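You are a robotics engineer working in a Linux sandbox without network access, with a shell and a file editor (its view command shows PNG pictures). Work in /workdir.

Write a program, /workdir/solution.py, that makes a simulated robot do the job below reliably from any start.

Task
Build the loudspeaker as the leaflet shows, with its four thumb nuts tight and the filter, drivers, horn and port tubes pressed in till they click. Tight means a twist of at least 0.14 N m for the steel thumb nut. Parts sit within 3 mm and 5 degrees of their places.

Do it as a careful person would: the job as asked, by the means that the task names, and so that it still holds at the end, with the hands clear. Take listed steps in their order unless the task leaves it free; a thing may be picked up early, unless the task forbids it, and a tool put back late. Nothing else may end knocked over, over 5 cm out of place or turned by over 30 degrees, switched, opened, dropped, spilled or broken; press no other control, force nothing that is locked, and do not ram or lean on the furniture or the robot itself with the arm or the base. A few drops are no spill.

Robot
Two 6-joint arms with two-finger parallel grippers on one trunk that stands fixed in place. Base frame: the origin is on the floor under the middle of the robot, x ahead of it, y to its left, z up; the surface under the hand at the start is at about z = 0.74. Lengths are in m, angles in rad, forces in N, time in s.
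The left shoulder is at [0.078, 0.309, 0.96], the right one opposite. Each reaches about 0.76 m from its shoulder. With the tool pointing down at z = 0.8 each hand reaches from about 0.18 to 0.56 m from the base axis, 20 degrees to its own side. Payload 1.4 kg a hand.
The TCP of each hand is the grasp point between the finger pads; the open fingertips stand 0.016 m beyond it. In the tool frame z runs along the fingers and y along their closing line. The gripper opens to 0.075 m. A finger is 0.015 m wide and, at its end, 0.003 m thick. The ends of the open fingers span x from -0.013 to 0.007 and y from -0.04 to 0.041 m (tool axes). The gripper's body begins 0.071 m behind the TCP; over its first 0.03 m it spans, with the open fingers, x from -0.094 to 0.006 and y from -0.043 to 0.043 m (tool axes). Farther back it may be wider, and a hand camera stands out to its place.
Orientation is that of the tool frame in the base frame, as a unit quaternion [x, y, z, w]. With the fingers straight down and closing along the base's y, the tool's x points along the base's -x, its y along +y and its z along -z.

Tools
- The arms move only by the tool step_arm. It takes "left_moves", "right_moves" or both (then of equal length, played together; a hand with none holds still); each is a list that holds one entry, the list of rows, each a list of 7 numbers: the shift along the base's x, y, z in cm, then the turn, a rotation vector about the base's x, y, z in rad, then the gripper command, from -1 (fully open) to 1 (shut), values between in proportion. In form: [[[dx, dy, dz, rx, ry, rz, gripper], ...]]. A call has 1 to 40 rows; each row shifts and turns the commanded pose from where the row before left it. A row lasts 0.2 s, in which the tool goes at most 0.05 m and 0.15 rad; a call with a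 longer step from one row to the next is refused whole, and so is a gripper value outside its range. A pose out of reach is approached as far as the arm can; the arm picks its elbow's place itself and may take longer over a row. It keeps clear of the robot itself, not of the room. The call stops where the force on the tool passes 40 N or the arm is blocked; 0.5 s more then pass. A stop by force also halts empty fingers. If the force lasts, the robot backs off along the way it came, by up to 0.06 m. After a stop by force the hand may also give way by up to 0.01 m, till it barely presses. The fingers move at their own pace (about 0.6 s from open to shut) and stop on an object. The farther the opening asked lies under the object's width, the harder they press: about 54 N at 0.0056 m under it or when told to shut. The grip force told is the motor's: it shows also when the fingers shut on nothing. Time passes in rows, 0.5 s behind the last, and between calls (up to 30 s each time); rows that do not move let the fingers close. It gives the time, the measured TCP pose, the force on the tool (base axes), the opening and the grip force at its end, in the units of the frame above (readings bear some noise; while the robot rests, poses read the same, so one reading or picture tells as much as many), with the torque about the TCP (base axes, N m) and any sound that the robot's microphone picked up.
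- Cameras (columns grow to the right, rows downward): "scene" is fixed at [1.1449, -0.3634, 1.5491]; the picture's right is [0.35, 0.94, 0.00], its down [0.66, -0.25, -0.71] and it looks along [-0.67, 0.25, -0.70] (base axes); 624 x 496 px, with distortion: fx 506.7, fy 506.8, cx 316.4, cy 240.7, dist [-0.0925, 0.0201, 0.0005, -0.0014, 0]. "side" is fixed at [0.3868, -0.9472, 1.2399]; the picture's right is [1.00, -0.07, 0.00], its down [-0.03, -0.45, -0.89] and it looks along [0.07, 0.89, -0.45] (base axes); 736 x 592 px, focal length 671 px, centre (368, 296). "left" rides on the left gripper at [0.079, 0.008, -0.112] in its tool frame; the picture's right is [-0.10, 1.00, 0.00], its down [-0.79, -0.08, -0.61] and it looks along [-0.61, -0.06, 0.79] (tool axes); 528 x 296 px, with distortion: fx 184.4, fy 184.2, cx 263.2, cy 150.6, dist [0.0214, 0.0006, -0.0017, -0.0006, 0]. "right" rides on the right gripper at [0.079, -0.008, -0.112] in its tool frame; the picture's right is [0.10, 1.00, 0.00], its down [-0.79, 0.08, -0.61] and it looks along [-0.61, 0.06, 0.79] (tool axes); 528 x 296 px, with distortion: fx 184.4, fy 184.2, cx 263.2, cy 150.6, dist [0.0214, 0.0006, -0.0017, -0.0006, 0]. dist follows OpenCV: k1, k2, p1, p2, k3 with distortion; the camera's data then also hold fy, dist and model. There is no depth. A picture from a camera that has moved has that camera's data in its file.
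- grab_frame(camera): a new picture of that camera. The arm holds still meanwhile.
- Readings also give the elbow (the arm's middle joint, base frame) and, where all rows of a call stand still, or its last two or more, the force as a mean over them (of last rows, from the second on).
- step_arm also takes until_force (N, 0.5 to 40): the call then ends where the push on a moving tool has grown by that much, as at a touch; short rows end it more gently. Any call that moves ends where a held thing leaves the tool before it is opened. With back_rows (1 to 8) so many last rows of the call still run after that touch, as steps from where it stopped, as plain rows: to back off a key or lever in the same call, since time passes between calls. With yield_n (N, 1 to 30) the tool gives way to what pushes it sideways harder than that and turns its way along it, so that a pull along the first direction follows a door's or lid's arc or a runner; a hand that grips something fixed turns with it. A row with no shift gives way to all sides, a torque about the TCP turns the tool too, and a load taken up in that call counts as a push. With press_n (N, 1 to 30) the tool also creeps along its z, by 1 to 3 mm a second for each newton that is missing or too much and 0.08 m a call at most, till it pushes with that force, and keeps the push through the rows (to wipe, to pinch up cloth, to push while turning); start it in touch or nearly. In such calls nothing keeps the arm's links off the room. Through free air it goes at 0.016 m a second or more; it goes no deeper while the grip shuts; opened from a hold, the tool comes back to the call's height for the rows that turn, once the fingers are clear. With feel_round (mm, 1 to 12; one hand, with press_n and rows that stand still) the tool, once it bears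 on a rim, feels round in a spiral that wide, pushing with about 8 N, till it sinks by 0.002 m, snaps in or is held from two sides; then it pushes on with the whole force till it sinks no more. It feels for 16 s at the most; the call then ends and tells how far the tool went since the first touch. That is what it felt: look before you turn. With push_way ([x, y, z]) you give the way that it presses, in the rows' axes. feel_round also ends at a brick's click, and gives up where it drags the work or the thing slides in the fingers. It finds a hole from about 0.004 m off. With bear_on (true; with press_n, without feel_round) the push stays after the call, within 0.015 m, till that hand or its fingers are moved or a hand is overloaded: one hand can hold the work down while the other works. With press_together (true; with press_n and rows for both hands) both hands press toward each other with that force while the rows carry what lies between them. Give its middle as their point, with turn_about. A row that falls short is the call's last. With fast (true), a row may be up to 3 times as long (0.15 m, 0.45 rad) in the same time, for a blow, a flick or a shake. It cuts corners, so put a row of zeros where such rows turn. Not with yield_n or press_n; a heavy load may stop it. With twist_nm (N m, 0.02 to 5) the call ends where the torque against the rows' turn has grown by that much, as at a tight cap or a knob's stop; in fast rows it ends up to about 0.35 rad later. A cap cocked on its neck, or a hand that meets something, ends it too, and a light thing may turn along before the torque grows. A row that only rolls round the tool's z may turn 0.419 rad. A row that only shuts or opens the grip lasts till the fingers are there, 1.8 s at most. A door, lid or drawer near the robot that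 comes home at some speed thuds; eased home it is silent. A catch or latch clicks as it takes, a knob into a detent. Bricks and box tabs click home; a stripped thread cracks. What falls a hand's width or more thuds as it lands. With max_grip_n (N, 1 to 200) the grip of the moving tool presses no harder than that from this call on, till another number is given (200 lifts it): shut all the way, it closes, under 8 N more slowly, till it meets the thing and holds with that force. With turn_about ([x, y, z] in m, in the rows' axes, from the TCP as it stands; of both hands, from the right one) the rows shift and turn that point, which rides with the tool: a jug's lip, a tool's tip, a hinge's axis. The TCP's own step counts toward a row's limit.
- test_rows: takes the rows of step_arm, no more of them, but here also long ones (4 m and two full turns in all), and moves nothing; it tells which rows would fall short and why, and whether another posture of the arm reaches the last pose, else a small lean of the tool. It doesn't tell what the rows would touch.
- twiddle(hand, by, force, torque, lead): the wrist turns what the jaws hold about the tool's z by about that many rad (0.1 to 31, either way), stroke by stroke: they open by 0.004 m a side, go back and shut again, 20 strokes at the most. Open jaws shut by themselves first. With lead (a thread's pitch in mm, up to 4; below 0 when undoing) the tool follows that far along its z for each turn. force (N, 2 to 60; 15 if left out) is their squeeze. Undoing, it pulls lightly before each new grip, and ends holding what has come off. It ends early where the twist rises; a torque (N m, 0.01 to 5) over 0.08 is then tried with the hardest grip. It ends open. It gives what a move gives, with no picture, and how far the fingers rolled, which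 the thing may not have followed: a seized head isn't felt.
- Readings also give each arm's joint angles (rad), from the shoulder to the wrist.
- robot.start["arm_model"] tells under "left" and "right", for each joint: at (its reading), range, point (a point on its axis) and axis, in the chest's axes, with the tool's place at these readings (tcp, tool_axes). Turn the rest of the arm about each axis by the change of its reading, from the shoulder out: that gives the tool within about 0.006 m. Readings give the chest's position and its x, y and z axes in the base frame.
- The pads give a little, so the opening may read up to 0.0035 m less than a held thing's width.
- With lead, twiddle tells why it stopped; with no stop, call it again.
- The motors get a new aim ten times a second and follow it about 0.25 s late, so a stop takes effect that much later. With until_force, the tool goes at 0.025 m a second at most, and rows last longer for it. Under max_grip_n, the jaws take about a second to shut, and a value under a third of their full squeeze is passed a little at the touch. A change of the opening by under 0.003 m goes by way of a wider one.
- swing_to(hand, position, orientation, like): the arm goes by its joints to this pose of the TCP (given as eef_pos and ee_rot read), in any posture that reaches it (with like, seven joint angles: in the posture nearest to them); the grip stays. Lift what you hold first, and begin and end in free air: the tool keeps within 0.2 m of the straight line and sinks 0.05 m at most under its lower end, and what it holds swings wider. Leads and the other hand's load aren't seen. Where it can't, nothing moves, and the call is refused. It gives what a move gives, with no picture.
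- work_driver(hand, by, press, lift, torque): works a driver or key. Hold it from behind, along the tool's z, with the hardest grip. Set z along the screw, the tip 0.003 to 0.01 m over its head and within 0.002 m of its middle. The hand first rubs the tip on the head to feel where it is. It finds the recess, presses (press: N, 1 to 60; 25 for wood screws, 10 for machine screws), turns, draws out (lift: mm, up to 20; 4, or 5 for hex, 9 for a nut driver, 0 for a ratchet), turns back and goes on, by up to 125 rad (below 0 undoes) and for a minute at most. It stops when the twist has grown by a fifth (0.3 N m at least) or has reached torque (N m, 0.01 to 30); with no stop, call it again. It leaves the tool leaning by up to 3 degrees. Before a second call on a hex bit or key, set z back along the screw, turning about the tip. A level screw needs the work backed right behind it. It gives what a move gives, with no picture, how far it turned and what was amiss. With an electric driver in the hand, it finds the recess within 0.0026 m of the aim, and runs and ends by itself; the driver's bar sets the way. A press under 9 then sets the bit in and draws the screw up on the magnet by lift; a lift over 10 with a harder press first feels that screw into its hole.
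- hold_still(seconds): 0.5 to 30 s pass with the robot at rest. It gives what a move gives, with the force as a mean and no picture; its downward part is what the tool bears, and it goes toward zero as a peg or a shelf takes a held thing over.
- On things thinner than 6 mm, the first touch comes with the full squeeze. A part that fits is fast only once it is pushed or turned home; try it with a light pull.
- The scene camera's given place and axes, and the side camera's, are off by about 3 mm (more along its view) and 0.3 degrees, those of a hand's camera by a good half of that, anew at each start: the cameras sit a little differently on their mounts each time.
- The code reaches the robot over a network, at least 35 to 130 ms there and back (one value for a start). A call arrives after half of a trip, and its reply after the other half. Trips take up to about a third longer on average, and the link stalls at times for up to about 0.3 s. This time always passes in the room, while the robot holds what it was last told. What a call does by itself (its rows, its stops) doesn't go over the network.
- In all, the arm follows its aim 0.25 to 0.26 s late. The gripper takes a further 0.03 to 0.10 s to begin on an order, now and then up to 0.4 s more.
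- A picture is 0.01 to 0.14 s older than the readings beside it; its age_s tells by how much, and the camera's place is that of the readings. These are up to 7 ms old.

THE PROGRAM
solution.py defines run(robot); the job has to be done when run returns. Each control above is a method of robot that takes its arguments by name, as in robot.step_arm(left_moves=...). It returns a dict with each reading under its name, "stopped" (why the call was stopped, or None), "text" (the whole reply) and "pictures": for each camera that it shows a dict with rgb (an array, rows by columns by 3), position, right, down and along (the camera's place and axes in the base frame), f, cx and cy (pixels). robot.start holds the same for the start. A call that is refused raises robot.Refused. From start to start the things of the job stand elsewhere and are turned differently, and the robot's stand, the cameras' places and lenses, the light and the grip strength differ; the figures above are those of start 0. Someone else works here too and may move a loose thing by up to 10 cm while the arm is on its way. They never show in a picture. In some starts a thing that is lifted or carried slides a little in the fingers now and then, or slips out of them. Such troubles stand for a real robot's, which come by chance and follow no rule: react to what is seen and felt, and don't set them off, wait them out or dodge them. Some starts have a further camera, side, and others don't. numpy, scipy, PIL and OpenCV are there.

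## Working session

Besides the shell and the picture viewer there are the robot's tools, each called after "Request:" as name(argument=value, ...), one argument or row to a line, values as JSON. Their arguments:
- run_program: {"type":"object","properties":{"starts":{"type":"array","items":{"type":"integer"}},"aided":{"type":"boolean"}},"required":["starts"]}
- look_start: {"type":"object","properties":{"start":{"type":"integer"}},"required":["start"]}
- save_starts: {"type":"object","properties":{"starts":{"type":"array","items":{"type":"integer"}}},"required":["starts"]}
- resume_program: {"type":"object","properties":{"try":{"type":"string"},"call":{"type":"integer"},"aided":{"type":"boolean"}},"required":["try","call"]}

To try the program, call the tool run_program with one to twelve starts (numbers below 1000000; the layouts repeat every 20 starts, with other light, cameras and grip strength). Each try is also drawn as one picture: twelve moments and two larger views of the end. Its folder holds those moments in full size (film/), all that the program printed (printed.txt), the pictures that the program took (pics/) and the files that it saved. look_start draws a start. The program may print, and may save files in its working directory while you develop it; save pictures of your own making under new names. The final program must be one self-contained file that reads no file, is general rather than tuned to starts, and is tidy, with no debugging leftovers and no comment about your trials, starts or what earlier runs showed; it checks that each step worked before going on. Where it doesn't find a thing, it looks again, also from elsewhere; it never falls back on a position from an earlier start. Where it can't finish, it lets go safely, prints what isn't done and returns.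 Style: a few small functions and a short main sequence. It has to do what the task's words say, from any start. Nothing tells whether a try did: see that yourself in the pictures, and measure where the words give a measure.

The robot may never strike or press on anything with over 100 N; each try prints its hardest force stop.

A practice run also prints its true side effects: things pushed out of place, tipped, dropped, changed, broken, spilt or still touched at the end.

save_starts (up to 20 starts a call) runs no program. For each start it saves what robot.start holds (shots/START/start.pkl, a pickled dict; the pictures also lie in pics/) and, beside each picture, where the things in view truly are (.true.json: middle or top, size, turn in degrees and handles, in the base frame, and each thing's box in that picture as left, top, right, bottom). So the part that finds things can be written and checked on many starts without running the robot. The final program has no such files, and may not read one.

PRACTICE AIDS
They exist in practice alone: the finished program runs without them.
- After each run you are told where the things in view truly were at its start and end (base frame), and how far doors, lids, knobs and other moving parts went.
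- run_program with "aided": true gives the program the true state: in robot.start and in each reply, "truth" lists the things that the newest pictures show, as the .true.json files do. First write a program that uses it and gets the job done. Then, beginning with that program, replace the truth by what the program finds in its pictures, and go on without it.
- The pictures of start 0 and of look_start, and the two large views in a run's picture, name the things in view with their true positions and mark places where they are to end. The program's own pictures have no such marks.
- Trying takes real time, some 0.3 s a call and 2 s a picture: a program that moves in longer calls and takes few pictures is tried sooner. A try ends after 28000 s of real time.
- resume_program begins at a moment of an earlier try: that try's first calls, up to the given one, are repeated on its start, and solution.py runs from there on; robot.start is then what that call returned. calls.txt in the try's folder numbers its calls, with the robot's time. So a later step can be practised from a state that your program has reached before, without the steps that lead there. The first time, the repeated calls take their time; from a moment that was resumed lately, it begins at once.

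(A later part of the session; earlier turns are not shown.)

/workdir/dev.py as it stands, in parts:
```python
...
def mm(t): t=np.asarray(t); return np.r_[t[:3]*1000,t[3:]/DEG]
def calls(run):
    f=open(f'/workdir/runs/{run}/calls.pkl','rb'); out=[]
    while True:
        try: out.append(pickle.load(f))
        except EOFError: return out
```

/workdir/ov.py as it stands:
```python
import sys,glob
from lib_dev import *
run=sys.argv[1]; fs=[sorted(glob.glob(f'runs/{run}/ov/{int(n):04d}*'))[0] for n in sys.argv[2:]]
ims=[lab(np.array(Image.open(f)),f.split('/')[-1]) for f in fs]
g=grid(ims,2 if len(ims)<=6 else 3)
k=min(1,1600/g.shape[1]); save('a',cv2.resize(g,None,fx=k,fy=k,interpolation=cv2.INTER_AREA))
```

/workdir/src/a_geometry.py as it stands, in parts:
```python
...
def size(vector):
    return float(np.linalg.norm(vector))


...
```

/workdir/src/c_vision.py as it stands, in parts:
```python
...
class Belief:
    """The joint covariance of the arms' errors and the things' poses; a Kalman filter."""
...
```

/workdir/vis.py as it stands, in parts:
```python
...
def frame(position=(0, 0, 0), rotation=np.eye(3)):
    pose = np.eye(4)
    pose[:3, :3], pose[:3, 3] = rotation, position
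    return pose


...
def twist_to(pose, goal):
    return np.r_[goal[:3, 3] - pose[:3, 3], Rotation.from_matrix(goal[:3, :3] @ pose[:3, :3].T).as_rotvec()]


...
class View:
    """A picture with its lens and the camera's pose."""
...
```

```bash
cd /workdir; cat runs/012_start11/log.txt | cut -c1-200 | head -90; echo; echo ======; cat runs/012_start18/log.txt | cut -c1-200 | tail -45
```

```text
  #3 look l 0.86/1287 [-0.9 0.4 1.7 -0.9 -1.7 -1.4] 
  #5 look l 0.86/798 [-1.4 2.1 0.6 -0.1 -0.2 -0.0] 
  #7 look l 0.87/807 [-0.4 0.1 0.6 -0.1 -0.1 -0.0] 
  #10 look r 0.85/1372 [3.4 0.9 7.8 -3.3 1.8 0.1] 
  #12 look r 0.84/1112 [1.1 2.9 -1.0 0.2 0.2 0.1] 
  #14 look r 0.86/724 [0.4 -1.8 0.2 -0.1 -0.0 -0.1] 
== checkpoint 0 at call 14 t=28.8
#14 t=28 TAKE filter right worth 0.97 lean 12 [525.1 -469.4 748.0]
  #16 look r 0.83/527 [0.2 0.2 -0.7 -0.1 -0.1 -0.1] fil 0.88/76
  #18 look r 0.82/411 [0.3 0.4 -0.2 -0.2 -0.1 -0.1] fil 0.86/79
  #20 taken [0.7 -0.5 0.2] w35.2 F[1.3 -0.4 -1.2] Mz-0.03 tilt 1
  #22 look r 0.39/1207 [-1.1 1.8 -1.2 -0.3 -0.4 -0.1] cab 0.40/490 bra 0.38/125 pad 0.37/54 bra 0.35/81 pad 0.17/71 baf 0.36/175 nut 0.30/22
  #22 held 0.88/53 [-0.8 -0.0 -0.3 0.0 -0.6 -0.1] vs grasp [-0.8 -0.3 -0.6]
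  #24 look r 0.46/396 [-1.4 -1.3 2.5 0.3 2.4 0.8] cab 0.44/357 hor 0.41/17
  #26 lined [-0.0 0.7 7.3] cab [-0.0 0.7 7.3] T[-4.8 -2.4 7.0 0.0 1.0]
    #27 r0.5 f0.5 [-1.0 -0.6 4.5] T[-4.8 -2.4 5.0 0.0 1.0] w35.2 F[-7.2 -2.7 -0.6] Mz-0.01
    #28 r0.5 f0.5 [-0.5 -0.4 4.5] T[-4.8 -2.4 5.0 -1.0 2.0] w35.2 F[-0.8 0.2 0.8] Mz0.03
    #29 r2.0 f1.5 [1.1 -0.3 4.8] T[-4.8 -2.4 5.0 -1.0 1.0] w35.2 F[8.0 3.4 0.4] Mz-0.02
    #30 r3.0 f1.5 [9.6 5.3 15.5] T[-5.7 -3.5 5.0 -1.0 1.0] w35.2 F[-9.8 -4.2 0.5] Mz0.07
    #31 r4.0 f1.5 [8.7 2.6 18.3] T[-11.3 -9.0 5.0 -1.0 1.0] w35.2 F[-7.1 -3.8 0.5] Mz0.06
    #32 r5.0 f1.5 [5.1 0.1 14.5] T[-11.2 -10.0 6.0 -1.0 1.0] w35.2 F[-6.5 -2.6 -0.1] Mz0.01
    #33 r0.5 f0.5 [-2.7 -1.5 1.7] T[-3.7 -3.3 5.0 -1.0 1.0] w35.2 F[10.1 4.2 -1.2] Mz-0.01
    #34 r0.7 f4.0 [0.8 0.8 5.1] T[-4.7 -3.4 5.0 -1.0 1.0] w35.2 F[-10.5 -6.1 5.0] Mz0.02
    #35 r0.7 f8.0 [0.3 -0.9 2.7] T[-4.7 -3.4 5.0 -1.0 1.0] w35.2 F[8.0 2.8 9.1] Mz0.02
    #36 r0.7 f12.0 [-1.0 -1.7 1.4] T[-4.7 -3.4 5.0 -1.0 2.0] w35.2 F[1.5 -0.6 11.0] Mz0.00
    #37 r0.7 f16.0 [-1.3 -1.7 0.0] T[-4.7 -3.4 5.0 -1.0 2.0] w35.2 F[3.2 0.6 15.8] Mz0.02
    #38 r0.7 f21.0 [-1.7 -2.1 -1.6] T[-4.7 -3.4 5.0 -1.0 1.0] w35.2 F[-5.9 -2.7 17.9] Mz0.01
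    #39 r0.7 f27.0 [-2.9 -2.5 -5.4] T[-4.7 -3.4 5.0 -1.0 0.0] w35.2 F[-2.9 -1.8 24.4] Mz0.02
    #40 r0.0 f0.0 [1.2 -0.1 2.8] T[-2.8 -2.3 5.0 -1.0 0.0] w35.2 F[-12.1 -5.6 0.1] Mz-0.02
  #43 look r 0.53/982 [-3.1 -5.7 0.1 0.6 1.6 -1.1] cab 0.45/630 fil 0.53/50
#43 t=73 DONE filter seen [-0.1 -1.6 -0.9] T[-1.8 -2.2 5.0 0.0 0.0] 
== checkpoint 1 at call 43 t=73.6
#43 t=73 TAKE brace right worth 0.67 lean 23 [623.6 -404.9 747.9]
  #45 look r 0.82/577 [-2.5 1.5 -0.1 0.3 0.2 0.2] bra 0.79/152
  #47 look r 0.83/546 [1.1 1.2 2.0 0.1 -0.3 0.2] bra 0.82/141
  #51 taken [0.5 1.2 -0.1] w5.0 F[1.7 -1.0 0.4] Mz0.02 tilt 9
  #53 look r 0.83/1498 [1.2 -1.6 -1.1 -0.1 0.2 -0.0] 
    #56 r1.0 f1.5 [-172.6 -63.8 22.3] T[-174.2 -62.4 22.0 -84.0 1.0] w5.1 F[-2.9 -0.8 0.7] Mz0.01
    #57 r1.0 f1.5 [-169.4 -62.0 20.1] T[-170.3 -61.1 21.0 -84.0 1.0] w5.1 F[-1.3 -0.3 4.8] Mz-0.07
    #58 r1.0 f1.5 [-168.4 -61.7 19.7] T[-170.4 -60.1 21.0 -84.0 1.0] w5.1 F[0.6 1.7 8.0] Mz-0.03
  #61 squared [0.5 0.0 -2.9 0.0 0.2 0.0] w4.9 F[0.5 0.8 0.1] Mz0.00 true-est [0.8 -1.8 0.1] 0
  #63 look r 0.43/707 [5.0 -13.3 3.5 -2.2 -0.7 0.1] cab 0.40/415 rig 0.40/18 por 0.33/49
  #63 held 0.83/113 [1.0 -0.6 -0.1 -0.1 1.1 0.1] vs grasp [1.0 -0.1 1.1]
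  #65 look r 0.78/902 [0.2 -1.8 0.4 -0.1 0.2 -0.1] 
  #65 held 0.84/111 [-1.3 0.0 -0.1 -0.1 -0.8 0.0] vs grasp [-0.3 -0.2 0.4]
  #67 lined [1.2 -3.3 66.1] cab [-1.2 3.3 66.1] T[-2.3 4.6 65.0 0.0 1.0]
    #68 r0.5 f0.5 [-2.2 2.7 64.7] T[-1.2 3.7 65.0 0.0 1.0] w4.9 F[4.9 2.9 2.3] Mz-0.05
    #69 r2.0 f1.5 [-1.2 2.4 64.7] T[-0.2 3.8 65.0 0.0 1.0] w4.9 F[-2.8 -0.8 0.9] Mz0.00
    #70 r3.0 f1.5 [-0.7 1.6 65.5] T[-0.1 2.8 65.0 0.0 0.0] w4.9 F[9.0 6.2 5.0] Mz-0.05
    #71 r4.0 f1.5 [-3.8 3.3 64.6] T[-3.3 4.5 65.0 -1.0 1.0] w4.9 F[-11.9 -5.3 -0.3] Mz-0.07
    #72 r5.0 f1.5 [-3.7 2.9 65.1] T[-3.2 3.5 64.0 0.0 1.0] w4.9 F[6.3 4.8 2.8] Mz0.02
    #73 r6.0 f1.5 [-3.6 2.5 65.2] T[-3.2 3.5 64.0 -1.0 1.0] w4.9 F[8.5 4.5 5.6] Mz-0.04
    #74 r7.0 f1.5 [-5.4 3.4 62.3] T[-5.2 3.3 63.0 0.0 1.0] w4.9 F[0.8 0.5 3.9] Mz-0.03
    #75 r0.5 f0.5 [-2.6 -0.4 51.1] T[-2.8 -0.5 51.0 -1.0 1.0] w4.9 F[5.8 3.7 2.0] Mz-0.03
    #76 r0.5 f0.5 [-1.7 -1.4 47.1] T[-2.8 -1.5 48.0 -1.0 1.0] w4.9 F[3.4 2.1 2.6] Mz-0.01
    #77 r0.5 f0.5 [-2.3 -1.3 47.0] T[-2.8 -1.5 48.0 -1.0 1.0] w4.9 F[3.6 3.7 3.0] Mz-0.02
    #78 r2.0 f1.5 [-2.5 -1.4 47.3] T[-1.9 -0.4 48.0 -1.0 1.0] w4.9 F[-1.9 -1.3 2.0] Mz-0.08
    #79 r3.0 f1.5 [-2.6 -1.4 46.9] T[-1.9 -0.4 48.0 0.0 0.0] w4.9 F[-0.5 1.3 2.9] Mz-0.03
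    #80 r4.0 f1.5 [-0.7 -0.8 40.7] T[0.1 -0.2 41.0 0.0 0.0] w4.9 F[-2.9 0.1 -1.0] Mz0.06
    #82 r0.5 f0.5 [-1.9 -0.5 46.7] T[-1.9 -0.4 48.0 -1.0 0.0] w5.5 F[2.4 2.2 2.7] Mz-0.02
    #83 r0.5 f0.5 [-1.7 -0.9 46.6] T[-1.9 -0.4 47.0 -1.0 1.0] w5.5 F[9.4 5.7 3.6] Mz-0.07
    #84 r2.0 f1.5 [-2.1 0.2 46.0] T[-1.9 0.6 46.0 -1.0 1.0] w5.5 F[-1.7 -0.1 2.4] Mz-0.11
    #85 r3.0 f1.5 [-1.3 0.9 39.8] T[-0.9 -0.3 40.0 0.0 1.0] w5.5 F[-7.8 -3.7 -1.9] Mz-0.02
    #86 r0.5 f0.5 [-0.5 1.2 30.3] T[-0.9 -0.3 30.0 -1.0 1.0] w5.5 F[4.1 3.0 0.3] Mz0.00
    #87 r0.5 f0.5 [-1.3 1.2 20.0] T[-0.9 -0.3 20.0 0.0 1.0] w5.5 F[-11.2 -5.5 -1.6] Mz-0.03
    #88 r0.5 f0.5 [-0.8 1.0 8.8] T[-0.9 -0.3 9.0 0.0 1.0] w5.5 F[3.3 1.8 -0.9] Mz0.00
    #89 r0.5 f0.5 [-0.3 0.9 -0.3] T[0.1 -0.2 0.0 -1.0 1.0] w5.5 F[2.6 1.6 0.4] Mz0.03
  #92 look r 0.79/892 [0.5 -0.2 0.8 -0.2 -0.0 0.0] bra 0.78/107
#92 t=155 DONE brace seen [0.8 1.1 1.1] T[0.1 -0.2 0.0 0.0 0.0] 
== checkpoint 2 at call 92 t=155.0
#92 t=155 TAKE brace right worth 0.52 lean 27 [669.7 -404.8 747.9]
  #94 look r 0.83/376 [-1.2 0.6 -0.2 0.3 0.3 0.0] bra 0.82/161
  #96 look r 0.79/344 [-1.7 -4.0 3.3 1.9 0.4 -0.6] bra 0.83/160
Traceback (most recent call last):
  File "solution.py", line 8, in run
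    try: dev.fit_part(b,*LEAFLET[i])
         ~~~~~~~~~~~~^^^^^^^^^^^^^^^
  File "/workdir/src/h_steps.py", line 189, in fit_part
    take(bench, part, plan)
    ~~~~^^^^^^^^^^^^^^^^^^^
  File "/workdir/tracing.py", line 23, in w
    r=fn(*a,**k)
  File "/workdir/src/h_steps.py", line 38, in take
    check_grip(arm)
    ~~~~~~~~~~^^^^^
  File "/workdir/src/h_steps.py", line 18, in check_grip
    raise Trouble(f'the {arm.held.name} is not in the fingers')
dev.Trouble: the brace is not in the fingers


======
  #16 look r 0.82/621 [0.8 0.3 1.6 0.3 -0.3 0.1] bra 0.81/145
  #18 look r 0.79/654 [-0.3 2.0 -0.4 0.1 -0.0 0.2] bra 0.78/160
  #23 taken [1.1 1.5 -0.1] w5.3 F[-6.6 0.0 0.0] Mz0.00 tilt 9
  #25 look r 0.78/1478 [0.2 -0.5 -0.4 -0.1 0.0 0.0] 
    #28 r1.0 f1.5 [-174.7 -61.9 34.2] T[-174.7 -62.8 33.0 -83.0 1.0] w5.3 F[-1.6 -0.7 2.5] Mz-0.05
    #29 r1.0 f1.5 [-171.9 -60.5 33.2] T[-171.8 -61.4 33.0 -83.0 1.0] w5.3 F[-1.0 -1.1 4.7] Mz-0.08
    #30 r1.0 f1.5 [-171.0 -59.7 33.3] T[-171.9 -60.4 33.0 -83.0 2.0] w5.3 F[-0.8 1.8 7.1] Mz-0.01
  #33 squared [0.1 0.0 -2.5 0.0 0.2 -0.0] w5.1 F[0.6 1.3 1.3] Mz-0.01 true-est [-1.0 -0.2 0.1] 0
  #35 look r 0.80/715 [0.8 -0.1 0.5 -0.1 -0.1 -0.1] 
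  #35 held 0.80/116 [-0.5 -0.4 0.3 0.0 -0.4 0.2] vs grasp [-0.5 0.3 -0.4]
  #37 look r 0.81/754 [-0.1 0.2 -0.3 0.1 0.1 0.1] 
  #37 held 0.79/116 [0.0 -0.1 -0.0 0.0 0.0 0.0] vs grasp [-0.5 0.3 -0.4]
  #38 lined [0.1 0.0 68.8] cab [-0.1 -0.0 68.8] T[1.0 2.0 68.0 1.0 1.0]
    #39 r0.5 f0.5 [0.1 1.0 64.8] T[-0.1 2.9 65.0 1.0 0.0] w5.1 F[-2.3 -1.8 0.1] Mz-0.02
    #40 r0.5 f0.5 [1.5 1.9 64.3] T[0.9 3.0 65.0 1.0 0.0] w5.1 F[-6.4 -3.8 1.2] Mz-0.04
    #41 r2.0 f1.5 [-0.0 0.3 64.6] T[1.0 2.0 65.0 1.0 1.0] w5.1 F[-6.2 -3.1 2.1] Mz0.03
    #42 r3.0 f1.5 [-0.4 0.1 65.6] T[-0.1 2.9 65.0 1.0 1.0] w5.1 F[-3.5 -1.7 1.5] Mz-0.04
    #43 r4.0 f1.5 [-0.3 0.1 65.6] T[0.9 3.0 66.0 1.0 1.0] w5.1 F[5.8 4.5 2.4] Mz-0.04
    #44 r5.0 f1.5 [-1.5 2.2 65.1] T[-0.4 4.9 65.0 1.0 1.0] w5.1 F[-9.5 -3.9 -0.7] Mz-0.07
    #45 r6.0 f1.5 [-1.7 2.1 64.8] T[-1.4 4.8 64.0 1.0 1.0] w5.1 F[-8.9 -3.6 -0.6] Mz-0.06
    #46 r7.0 f1.5 [-1.5 2.8 64.7] T[-0.4 4.9 64.0 1.0 2.0] w5.1 F[-11.3 -6.2 1.0] Mz-0.08
    #47 r8.0 f1.5 [-2.0 1.5 64.8] T[-1.2 3.8 65.0 1.0 2.0] w5.1 F[-12.0 -5.5 -0.6] Mz-0.02
    #49 r0.5 f0.5 [-1.6 -1.4 59.1] T[-1.9 0.7 59.0 0.0 1.0] w5.5 F[-1.1 -0.6 -0.3] Mz0.03
    #50 r0.5 f0.5 [-1.2 -1.3 51.7] T[-1.7 -0.3 51.0 0.0 1.0] w5.5 F[3.4 1.6 0.0] Mz0.01
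    #51 r0.5 f0.5 [-1.5 -1.6 40.0] T[-0.7 -0.2 40.0 0.0 1.0] w5.5 F[-5.0 -1.5 -1.3] Mz-0.04
    #52 r0.5 f0.5 [-1.4 -1.5 30.3] T[-0.7 -0.2 30.0 0.0 1.0] w5.5 F[3.4 2.1 0.4] Mz-0.04
    #53 r0.5 f0.5 [-1.5 -1.7 19.7] T[-0.9 0.8 19.0 0.0 0.0] w5.5 F[1.6 1.9 0.2] Mz-0.03
    #54 r0.5 f0.5 [-1.8 -1.6 9.8] T[-0.9 0.8 10.0 0.0 0.0] w5.5 F[0.3 0.6 0.7] Mz-0.07
    #55 r0.5 f0.5 [-1.1 -1.4 -0.2] T[-0.9 0.8 0.0 0.0 0.0] w5.5 F[5.4 2.5 2.1] Mz-0.05
  #58 look r 0.82/810 [-0.5 -0.0 0.2 -0.1 0.0 0.1] bra 0.70/93
#58 t=99 DONE brace seen [-0.7 -1.6 0.8] T[0.1 0.9 0.0 0.0 0.0] 
== checkpoint 2 at call 58 t=99.0
#58 t=99 TAKE brace right worth 0.48 lean 23 [670.0 -404.9 747.9]
  #60 look r 0.84/405 [0.3 -0.5 0.4 0.1 -0.0 -0.1] bra 0.83/157
  #62 look r 0.81/381 [0.3 0.1 0.3 0.1 0.0 0.0] bra 0.78/158
  #66 t=113.4 step_arm {} stopped=stopped in row 16 (right hand): the arm was blocked (hand on something outside); the commanded pose is now the measured one | stops so far: 1 | stopped in row 16 (rig
, 3] + up) for up in [*np.arange(step, height, step), height]])
    ~~~~~~~~~~^^^^^^^^^^^^^^^^^^^^^^^^^^^^^^^^^^^^^^^^^^^^^^^^^^^^^^^^^^^^^^^^^^^^^^^^^^^^^^^^^^^^^^^
  File "/workdir/src/d_arm.py", line 187, in follow
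    self.play(path[1:] + path[-1:], **options)
    ~~~~~~~~~^^^^^^^^^^^^^^^^^^^^^^^^^^^^^^^^^
  File "/workdir/src/d_arm.py", line 159, in play
    raise Trouble(f"the {self.side} arm was stopped: {reply['stopped']}")
dev.Trouble: the right arm was stopped: stopped in row 16 (right hand): the arm was blocked (hand on something outside); the commanded pose is now the measured one
```

```bash
cd /workdir; python events.py 012 10; cat runs/012_start19/log.txt | cut -c1-200 | tail -40
```

```text
012_start10 grip 53.6
012_start11 grip 54.9
012_start12
   grip
   50.7
   #219 STOP stopped in row 10 (left hand): the held thing left the tool; the comma
012_start18
   grip
   56.5
   #66 STOP stopped in row 16 (right hand): the arm was blocked (hand on something
   #66 felt pad [0.563, -0.368, 0.758]->[0.546, -0.365, 0.758] yaw -90.0->-89.0
   #66 felt pad [0.487, -0.368, 0.758]->[0.47, -0.366, 0.758] yaw -90.0->-89.0
   #66 ter module [0.525, -0.469, 0.761]->[0.51, -0.467, 0.761] yaw -90.0->-89.0
   #66  thumb nut [0.419, -0.333, 0.754]->[0.402, -0.331, 0.754] yaw -90.0->-89.0
   #66  thumb nut [0.419, -0.381, 0.754]->[0.402, -0.379, 0.754] yaw -90.0->-89.0
   #66  thumb nut [0.419, -0.429, 0.754]->[0.403, -0.428, 0.754] yaw -90.0->-89.0
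   #66  thumb nut [0.419, -0.477, 0.754]->[0.404, -0.476, 0.754] yaw -90.0->-89.0
012_start19
   grip
   57.7
   #35 er cabinet [0.563, -0.069, 0.787]->[0.559, -0.07, 0.787] yaw -95.0->-96.0
   #35 ter module [0.563, -0.069, 0.765]->[0.559, -0.07, 0.765] yaw -95.0->-96.0
   #138 STOP stopped in row 4 (left hand): the arm was blocked (hand on something o
012_start3
   grip
   51.7
   #244 STOP stopped in row 14 (right hand): the held thing left the tool; the comm
012_start8
   grip
   50.8
   #213 STOP stopped in row 7 (left hand): the held thing left the tool; the comman
  #99 look r 0.77/847 [-0.1 0.3 -0.1 -0.1 -0.0 0.0] 
  #99 held 0.75/104 [0.0 0.1 -0.1 -0.0 -0.0 -0.1] vs grasp [-0.1 0.2 -0.2]
  #99 lined [0.4 0.7 70.4] cab [-0.4 -0.7 70.4] T[-0.2 0.6 71.0 1.0 0.0]
    #100 r0.5 f0.5 [-0.1 -0.3 63.2] T[0.8 0.7 64.0 1.0 0.0] w4.8 F[4.0 2.0 1.7] Mz-0.03
    #101 r0.5 f0.5 [1.0 -0.7 53.0] T[0.9 -0.3 54.0 1.0 0.0] w4.8 F[5.1 2.9 0.1] Mz-0.01
    #102 r0.5 f0.5 [0.4 -0.7 44.5] T[0.9 -0.3 45.0 1.0 0.0] w4.8 F[5.6 2.8 0.2] Mz-0.02
    #104 r0.5 f0.5 [-0.8 -0.8 36.2] T[-0.1 -0.4 37.0 1.0 0.0] w5.7 F[-0.8 1.0 -0.1] Mz-0.04
    #105 r0.5 f0.5 [0.1 -0.7 24.7] T[-0.1 -0.4 25.0 1.0 0.0] w5.7 F[7.9 4.0 0.5] Mz-0.02
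    #106 r0.5 f0.5 [-0.9 -0.7 19.2] T[-0.1 -0.4 20.0 1.0 0.0] w5.7 F[2.4 1.9 0.1] Mz-0.03
    #107 r0.5 f0.5 [-0.4 -0.8 7.7] T[-0.1 -0.4 8.0 1.0 0.0] w5.7 F[6.0 2.6 0.4] Mz0.02
    #108 r0.5 f0.5 [0.1 -0.9 -0.6] T[-0.1 -0.4 0.0 0.0 0.0] w5.7 F[12.3 4.3 2.5] Mz-0.01
  #111 look r 0.75/943 [0.0 0.1 0.0 -0.0 -0.1 0.1] bra 0.67/105
#111 t=181 DONE brace seen [0.4 -1.2 1.1] T[0.9 -0.3 0.0 0.0 0.0] 
== checkpoint 3 at call 111 t=181.7
#111 t=181 TAKE pad right worth 0.88 lean 12 [487.0 -368.0 748.3]
  #113 look r 0.78/424 [-0.0 -2.2 1.2 0.4 -0.1 -0.4] pad 0.83/93
  #115 look r 0.78/384 [0.3 0.4 -0.4 -0.0 0.1 0.0] pad 0.71/95
  #117 taken [0.9 -0.3 0.1] w48.8 F[-0.1 0.0 -1.5] Mz0.03 tilt 0
  #120 look r 0.80/446 [-0.1 -0.5 0.3 -0.1 -0.1 0.0] 
  #120 held 0.76/71 [-0.1 -0.3 -1.2 0.1 -0.3 0.4] vs grasp [-0.1 -1.2 -0.3]
  #121 lined [-0.0 -0.1 24.6] cab [83.9 182.5 45.7] T[82.2 182.2 44.0 -84.0 1.0]
  #125 look r 0.80/532 [0.2 -0.5 0.0 -0.1 -0.1 0.1] pad 0.84/94
#125 t=209 TAKE pad left worth 0.72 lean 34 [383.2 -1.6 773.7]
  #128 look l 0.78/747 [0.9 1.2 -0.7 0.0 -0.2 -0.0] pad 0.69/84
  #130 look l 0.74/619 [0.2 -1.2 -0.3 0.1 0.2 -0.1] pad 0.59/75
  #132 taken [0.6 -0.1 -0.1] w49.0 F[-1.0 -0.4 -0.9] Mz0.01 tilt 1
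  #134 look l 0.27/559 [-0.4 -0.2 0.2 0.2 -0.0 -0.3] cab 0.28/235 baf 0.25/311
  #134 held 0.67/61 [-1.7 0.4 -0.7 -0.2 -2.2 -0.1] vs grasp [-1.7 -0.7 -2.2]
  #136 look l 0.47/608 [-0.0 2.7 1.9 -0.2 0.4 -0.3] 
  #136 held 0.69/61 [-0.0 -0.2 0.0 0.2 0.0 0.2] vs grasp [-1.8 -0.7 -2.2]
  #138 t=235.2 step_arm {} stopped=stopped in row 4 (left hand): the arm was blocked (hand on something outside); the commanded pose is now the measured one | stops so far: 1 | stopped in row 4 (left 
([nudged(begin, twist * i / count) for i in range(1, count + 1)], **options)
    ~~~~~~~~~~~^^^^^^^^^^^^^^^^^^^^^^^^^^^^^^^^^^^^^^^^^^^^^^^^^^^^^^^^^^^^^^^^^^^^^^^^^^^^
  File "/workdir/src/d_arm.py", line 187, in follow
    self.play(path[1:] + path[-1:], **options)
    ~~~~~~~~~^^^^^^^^^^^^^^^^^^^^^^^^^^^^^^^^^
  File "/workdir/src/d_arm.py", line 159, in play
    raise Trouble(f"the {self.side} arm was stopped: {reply['stopped']}")
dev.Trouble: the left arm was stopped: stopped in row 4 (left hand): the arm was blocked (hand on something outside); the commanded pose is now the measured one
```

```bash
cd /workdir; cat > jl.py <<'E'
import sys
from dev import *
C=calls(sys.argv[1]); side=sys.argv[2]; a,b=int(sys.argv[3]),int(sys.argv[4])
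for i,(n,k,r) in enumerate(C):
    if a<=i<=b and side+'_joint angles' in r:
        m=k.get(side+'_moves'); m=np.array(m[0]) if m else None
        print(i,n[:4],'t%.1f'%r['clock'],'q',np.array2string(np.array(r[side+'_joint angles'])[JOINTS],precision=3),'p',f"{np.array(r[side+'_eef_pos'])*1e3}",'F',np.array(r[side+'_contact_force']),'w%.1f'%(r[side+'_gripper_width']*1e3),'' if m is None else 'rows %d sum %s'%(len(m),m[:,:3].sum(0)*10))
E
python jl.py 012_start11 right 14 44; python jl.py 012_start11 right 61 68;python jl.py 012_start11 right 92 100; python ov.py 012_start11 22 24 63 96
```

```text
15 step t33.1 q [-0.374  0.918  1.133  0.833  1.456 -0.356] p [ 523.8 -477.4  817.1] F [-0.1 -1.6  0.8] w52.1 rows 18 sum [ 105.9 -388.  -103.4]
17 step t34.7 q [-0.368  0.972  1.183  0.726  1.447 -0.358] p [ 526.2 -474.4  780. ] F [-8.5  2.3  2. ] w52.1 rows 4 sum [  2.2   4.5 -36. ]
19 step t35.8 q [-0.368  0.972  1.185  0.724  1.449 -0.358] p [ 526.1 -474.6  779.8] F [ 8.2 -4.5  0.3] w35.2 rows 1 sum [0. 0. 0.]
20 step t37.5 q [-0.37   0.944  1.147  0.805  1.443 -0.36 ] p [ 523.8 -473.2  801.1] F [ 1.3 -0.4 -1.2] w35.2 rows 6 sum [ 1.2 -0.3 32.7]
21 step t42.4 q [0.417 0.728 1.319 0.874 1.639 0.506] p [ 472.6 -106.   854.7] F [ 7.   4.7 -0.1] w35.2 rows 21 sum [-48.5 366.7  54.4]
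23 step t45.3 q [0.407 1.243 0.583 1.066 1.618 0.504] p [554.8 -72.3 798.1] F [-10.3  -4.4  -0.4] w35.2 rows 10 sum [ 77.3  33.2 -67.9]
25 step t46.6 q [0.41  1.26  0.572 1.07  1.63  0.511] p [553.5 -73.2 791. ] F [-13.   -5.2  -1.2] w35.2 rows 2 sum [-2.   2.2 -3.8]
26 step t47.6 q [0.414 1.271 0.553 1.08  1.62  0.504] p [552.5 -69.7 791.5] F [ 2.1  1.  -1.2] w35.2 rows 2 sum [-1.7  3.4  1.2]
27 step t48.9 q [0.41  1.257 0.592 1.056 1.62  0.504] p [552.2 -71.9 788.4] F [-7.2 -2.7 -0.6] w35.2 rows 4 sum [ 0.9 -3.9 -9. ]
28 step t50.3 q [0.41  1.257 0.592 1.054 1.621 0.506] p [552.7 -71.7 788.3] F [-0.8  0.2  0.8] w35.2 rows 4 sum [-0. -0.  0.]
29 step t52.6 q [0.41  1.283 0.539 1.084 1.621 0.506] p [553.8 -71.3 788.9] F [8.  3.4 0.4] w35.2 rows 8 sum [-1.2  0.6 -0.7]
30 step t54.8 q [0.412 1.281 0.501 1.086 1.621 0.506] p [561.8 -66.7 799.9] F [-9.8 -4.2  0.5] w35.2 rows 8 sum [0.7 0.9 0.4]
31 step t56.9 q [0.408 1.321 0.408 1.155 1.623 0.51 ] p [560.9 -69.1 802.6] F [-7.1 -3.8  0.5] w35.2 rows 8 sum [ 1.1 -0.5 10.7]
32 step t59.1 q [0.408 1.34  0.386 1.18  1.625 0.513] p [557.5 -71.3 798.6] F [-6.5 -2.6 -0.1] w35.2 rows 8 sum [ 1.1 -0.5  2.7]
33 step t60.5 q [0.412 1.285 0.546 1.089 1.625 0.506] p [550.8 -72.5 785.6] F [10.1  4.2 -1.2] w35.2 rows 4 sum [-1.3 -1.1 -6.6]
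34 step t61.9 q [0.41  1.267 0.571 1.063 1.623 0.504] p [554.5 -71.2 789. ] F [-10.5  -6.1   5. ] w35.2 rows 4 sum [ -6.2  -4.9 -22.1]
35 step t63.4 q [0.408 1.281 0.552 1.077 1.625 0.506] p [553.8 -72.8 786.7] F [8.  2.8 9.1] w35.2 rows 4 sum [ -8.4  -3.9 -16.3]
36 step t64.8 q [0.408 1.262 0.593 1.052 1.625 0.506] p [552.4 -73.5 785.1] F [ 1.5 -0.6 11. ] w35.2 rows 4 sum [ -8.9  -4.1 -15.9]
37 step t66.1 q [0.408 1.262 0.599 1.047 1.625 0.506] p [552.  -73.5 783.8] F [ 3.2  0.6 15.8] w35.2 rows 4 sum [ -9.4  -4.3 -15.4]
38 step t67.5 q [0.408 1.274 0.583 1.058 1.625 0.506] p [551.8 -73.5 782.2] F [-5.9 -2.7 17.9] w35.2 rows 4 sum [-12.4  -5.7 -18.7]
39 step t68.8 q [0.408 1.271 0.604 1.042 1.623 0.506] p [550.6 -73.9 778.6] F [-2.9 -1.8 24.4] w35.2 rows 4 sum [-15.7  -7.2 -21.4]
40 step t70.4 q [0.41  1.26  0.59  1.045 1.623 0.506] p [554.3 -71.  787.9] F [-12.1  -5.6   0.1] w35.2 rows 5 sum [ 64.8  33.7 112.3]
41 step t71.4 q [0.41  1.267 0.559 1.056 1.62  0.506] p [558.1 -69.1 792. ] F [-2.1 -0.9 -0.6] w42.5 rows 1 sum [0. 0. 0.]
42 step t73.6 q [0.412 1.225 0.422 1.299 1.618 0.51 ] p [536.9 -76.7 846.7] F [-12.7  -6.2  -3.2] w42.5 rows 8 sum [-14.1  -5.1  66.3]
44 step t79.0 q [-0.131  1.141  0.545  1.152  1.955  1.419] p [ 629.1 -397.1  865.8] F [-6.3  0.3 -3.1] w27.2 rows 22 sum [  92.6 -324.5   21.7]
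61 step t105.8 q [0.555 0.267 2.087 0.382 1.737 0.506] p [ 373.9 -112.8  847.4] F [0.5 0.8 0.1] w4.9 rows 1 sum [0. 0. 0.]
62 step t109.4 q [0.503 1.065 0.496 1.136 1.759 0.574] p [559.8 -33.7 916.9] F [-8.4 -5.3  0.2] w4.9 rows 15 sum [180.6  75.3  50.7]
64 step t110.8 q [0.506 1.061 0.579 1.107 1.768 0.565] p [552.1 -37.8 894.1] F [10.9  5.2  3.7] w4.9 rows 3 sum [-3.3 -0.8 -6.8]
66 step t112.1 q [0.506 1.075 0.555 1.126 1.761 0.571] p [551.2 -36.7 893.2] F [-2.4 -0.3 -0.1] w4.9 rows 2 sum [-1.   3.6 -4.1]
67 step t113.1 q [0.506 1.086 0.531 1.138 1.754 0.567] p [551.7 -35.9 893.7] F [-4.  -2.5 -1.2] w4.9 rows 2 sum [1.8 1.  3.1]
68 step t114.6 q [0.501 1.045 0.614 1.084 1.759 0.571] p [552.4 -38.8 893.2] F [4.9 2.9 2.3] w4.9 rows 4 sum [ 4.6 -4.1 -3.6]
93 step t160.4 q [-0.134  1.166  0.574  0.995  1.951  1.447] p [ 657.8 -402.1  854.9] F [ 5.2 -1.1 -0.5] w27.5 rows 23 sum [ 101.5 -362.6  -14.4]
95 step t161.9 q [-0.131  1.267  0.496  0.96   1.958  1.436] p [ 669.5 -403.3  825.7] F [-9.8  0.9 -0.3] w27.5 rows 4 sum [ 12.7  -0.5 -28.5]
97 step t163.3 q [-0.12   1.292  0.436  0.976  1.991  1.436] p [ 675.5 -402.9  830.9] F [-10.7   1.    0.1] w27.5 rows 2 sum [3.  1.9 2.5]
98 step t164.3 q [-0.12   1.279  0.482  0.969  1.99   1.44 ] p [ 669.2 -401.6  823.4] F [10.6  0.  -0.1] w27.5 rows 2 sum [-1.2  0.4  5.5]
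99 step t166.4 q [-0.12   1.276  0.44   0.974  1.988  1.443] p [ 676.9 -402.8  838.7] F [ 8.2 -1.1  1.7] w0.0 rows 1 sum [0. 0. 0.]
```

View /workdir/v/a.png

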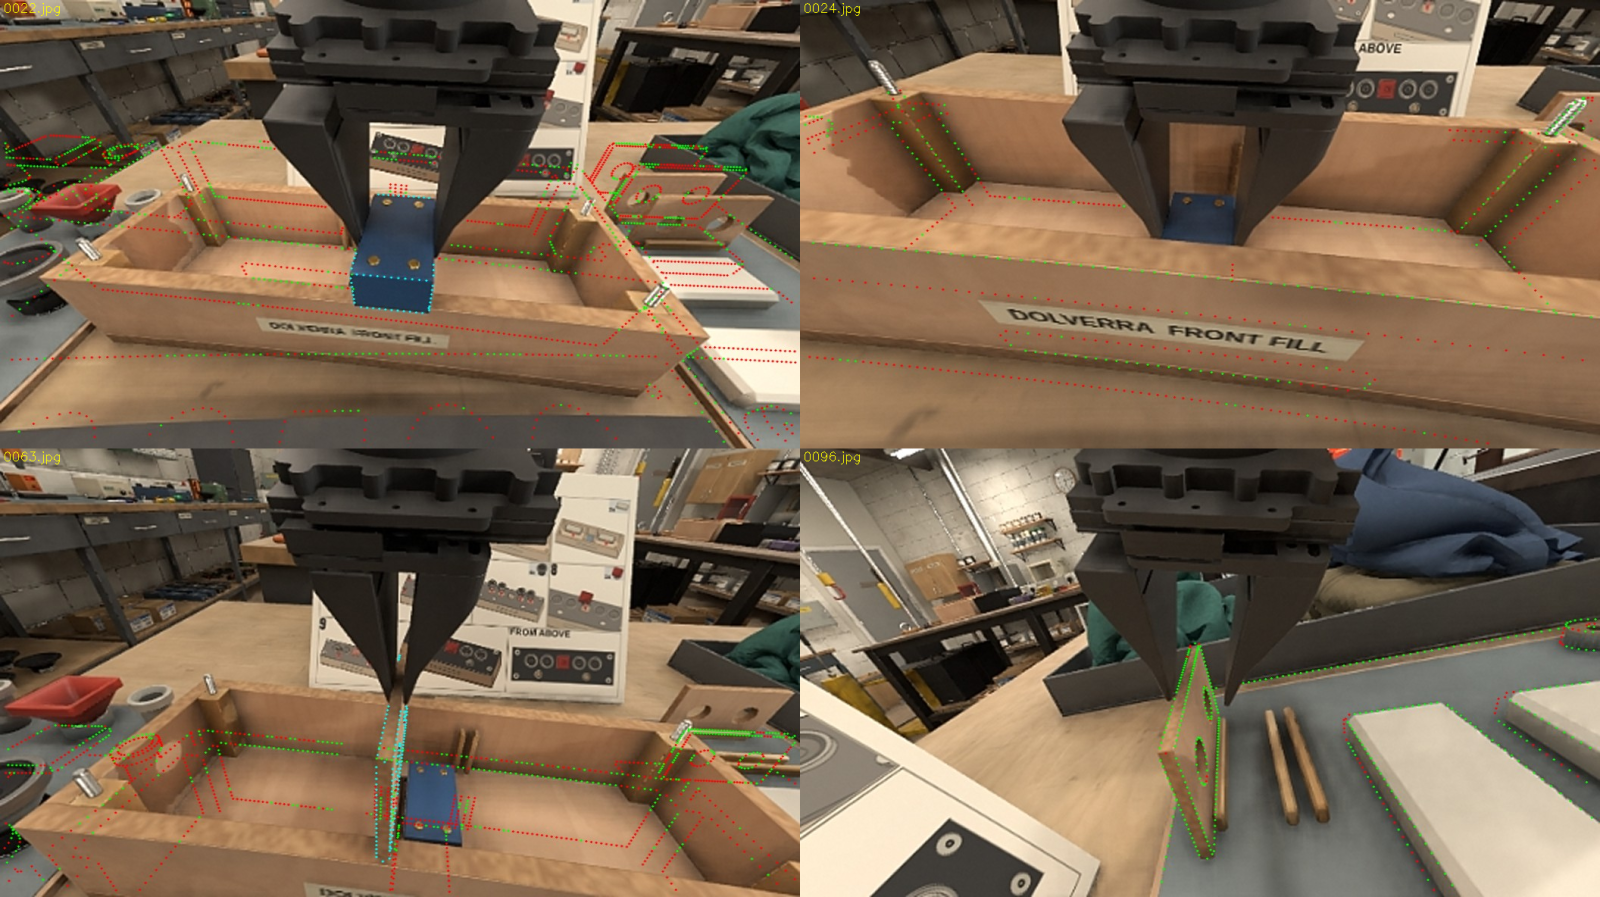

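```bash
cd /workdir; cat > t.py <<'E'
import sys,glob
from dev import *
for d in sorted(glob.glob('runs/01[12]_start*')):
    C=calls(d[5:]); r0=type('R',(),{})(); r0.start=C[0][2]; A={h:Arm(r0,h,Belief()) for h in('left','right')}; last={}; out=[]; allv=[]
    for i,(n,k,r) in enumerate(C):
        if n=='grab_frame' and k['camera'] in A:
            h=k['camera']; P=View(r['pictures'][h]).pose; e=mm(twist_to(last[h][0]@A[h].mount,P)); allv.append(size(e[:3]))
            if size(e[:3])>2.5: out.append('#%d %s el%.2f %s'%(i,h[0],last[h][1][2],e[:3]))
        for h in A:
            if h+'_eef_pos' in r: last[h]=(frame(r[h+'_eef_pos'],Rotation.from_quat(r[h+'_ee_rot']).as_matrix()),np.array(r[h+'_joint angles'])[JOINTS])
    print(d[5:],len(allv),'med %.1f'%np.median(allv),*out[:8],sep=' | ')
print(C[3][2].keys(), C[3][2]['text'][:600], {a:b for a,b in list(C[3][2]['pictures'].values())[0].items() if a!='rgb'})
E
python t.py
```

```text
Traceback (most recent call last):
  File "/workdir/t.py", line 4, in <module>
    C=calls(d[5:]); r0=type('R',(),{})(); r0.start=C[0][2]; A={h:Arm(r0,h,Belief()) for h in('left','right')}; last={}; out=[]; allv=[]
  File "/workdir/dev.py", line 56, in calls
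    f=open(f'/workdir/runs/{run}/calls.pkl','rb'); out=[]
FileNotFoundError: [Errno 2] No such file or directory: '/workdir/runs/011_start0/calls.pkl'
```

```bash
cd /workdir; ls -la runs/*/calls.pkl; sed -i 's/glob.glob(.runs\/01\[12\]_start\*.))/glob.glob("runs\/01[12]_start*\/calls.pkl"))/; s/C=calls(d\[5:\])/C=calls(d.split("\/")[1])/' t.py; python t.py
```

```text
-rw-r--r-- 1 agent agent  8505524 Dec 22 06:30 runs/006_start0/calls.pkl
-rw-r--r-- 1 agent agent  8501456 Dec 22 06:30 runs/006_start1/calls.pkl
-rw-r--r-- 1 agent agent  7965766 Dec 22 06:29 runs/006_start2/calls.pkl
-rw-r--r-- 1 agent agent  3180877 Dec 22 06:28 runs/006_start3/calls.pkl
-rw-r--r-- 1 agent agent  7999028 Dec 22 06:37 runs/007_start0/calls.pkl
-rw-r--r-- 1 agent agent  8025659 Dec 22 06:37 runs/007_start1/calls.pkl
-rw-r--r-- 1 agent agent 10509745 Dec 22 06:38 runs/007_start2/calls.pkl
-rw-r--r-- 1 agent agent 10491186 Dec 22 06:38 runs/007_start3/calls.pkl
-rw-r--r-- 1 agent agent 10378215 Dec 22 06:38 runs/007_start4/calls.pkl
-rw-r--r-- 1 agent agent  7990987 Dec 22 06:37 runs/007_start5/calls.pkl
-rw-r--r-- 1 agent agent  7986201 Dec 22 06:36 runs/007_start6/calls.pkl
-rw-r--r-- 1 agent agent 21771756 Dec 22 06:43 runs/008_start1/calls.pkl
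-rw-r--r-- 1 agent agent 21769973 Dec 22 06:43 runs/008_start7/calls.pkl
-rw-r--r-- 1 agent agent 21771676 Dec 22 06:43 runs/008_start8/calls.pkl
-rw-r--r-- 1 agent agent 21771653 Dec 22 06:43 runs/008_start9/calls.pkl
-rw-r--r-- 1 agent agent 11756546 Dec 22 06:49 runs/009_start0/calls.pkl
-rw-r--r-- 1 agent agent  6492975 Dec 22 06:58 runs/010_start5/calls.pkl
-rw-r--r-- 1 agent agent  3180877 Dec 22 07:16 runs/011_start3/calls.pkl
-rw-r--r-- 1 agent agent 20295311 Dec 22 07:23 runs/011_start4/calls.pkl
-rw-r--r-- 1 agent agent 16113275 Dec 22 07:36 runs/011_start5/calls.pkl
-rw-r--r-- 1 agent agent  9469690 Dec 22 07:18 runs/011_start6/calls.pkl
-rw-r--r-- 1 agent agent 20663976 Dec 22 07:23 runs/011_start7/calls.pkl
-rw-r--r-- 1 agent agent 18335344 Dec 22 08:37 runs/012_start10/calls.pkl
-rw-r--r-- 1 agent agent 12501172 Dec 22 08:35 runs/012_start11/calls.pkl
-rw-r--r-- 1 agent agent 18640890 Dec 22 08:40 runs/012_start12/calls.pkl
-rw-r--r-- 1 agent agent 10019684 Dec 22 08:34 runs/012_start18/calls.pkl
-rw-r--r-- 1 agent agent 18283962 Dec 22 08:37 runs/012_start19/calls.pkl
-rw-r--r-- 1 agent agent 25767629 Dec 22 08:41 runs/012_start3/calls.pkl
-rw-r--r-- 1 agent agent 18611732 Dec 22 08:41 runs/012_start8/calls.pkl
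011_start3/calls.pkl | 0 | med nan
011_start4/calls.pkl | 35 | med 0.9 | #150 l el0.45 [-2.3  1.3  0. ]
011_start5/calls.pkl | 25 | med 0.9
011_start6/calls.pkl | 13 | med 0.8
011_start7/calls.pkl | 36 | med 0.7
012_start10/calls.pkl | 31 | med 0.7
012_start11/calls.pkl | 19 | med 0.6
012_start12/calls.pkl | 31 | med 0.5
012_start18/calls.pkl | 14 | med 0.6
012_start19/calls.pkl | 31 | med 0.6 | #134 l el0.35 [0.7 0.2 2.8]
012_start3/calls.pkl | 46 | med 0.9
012_start8/calls.pkl | 31 | med 0.5
dict_keys(['stopped', 'text', 'taken', 'truth', 'pictures']) taken {'position': array([0.3, 0.2, 1. ]), 'right': array([0.5, 0.9, 0. ]), 'down': array([ 0.6, -0.3,  0.7]), 'along': array([ 0.6, -0.4, -0.7]), 'f': 184.4, 'cx': 263.2, 'cy': 150.6, 'fy': 184.2, 'dist': array([ 0.,  0., -0., -0.,  0.]), 'model': 'radial', 'age_s': 0.108}
numpy/_core/fromnumeric.py:3860: RuntimeWarning: Mean of empty slice.
  return _methods._mean(a, axis=axis, dtype=dtype,
numpy/_core/_methods.py:144: RuntimeWarning: invalid value encountered in scalar divide
  ret = ret.dtype.type(ret / rcount)
```

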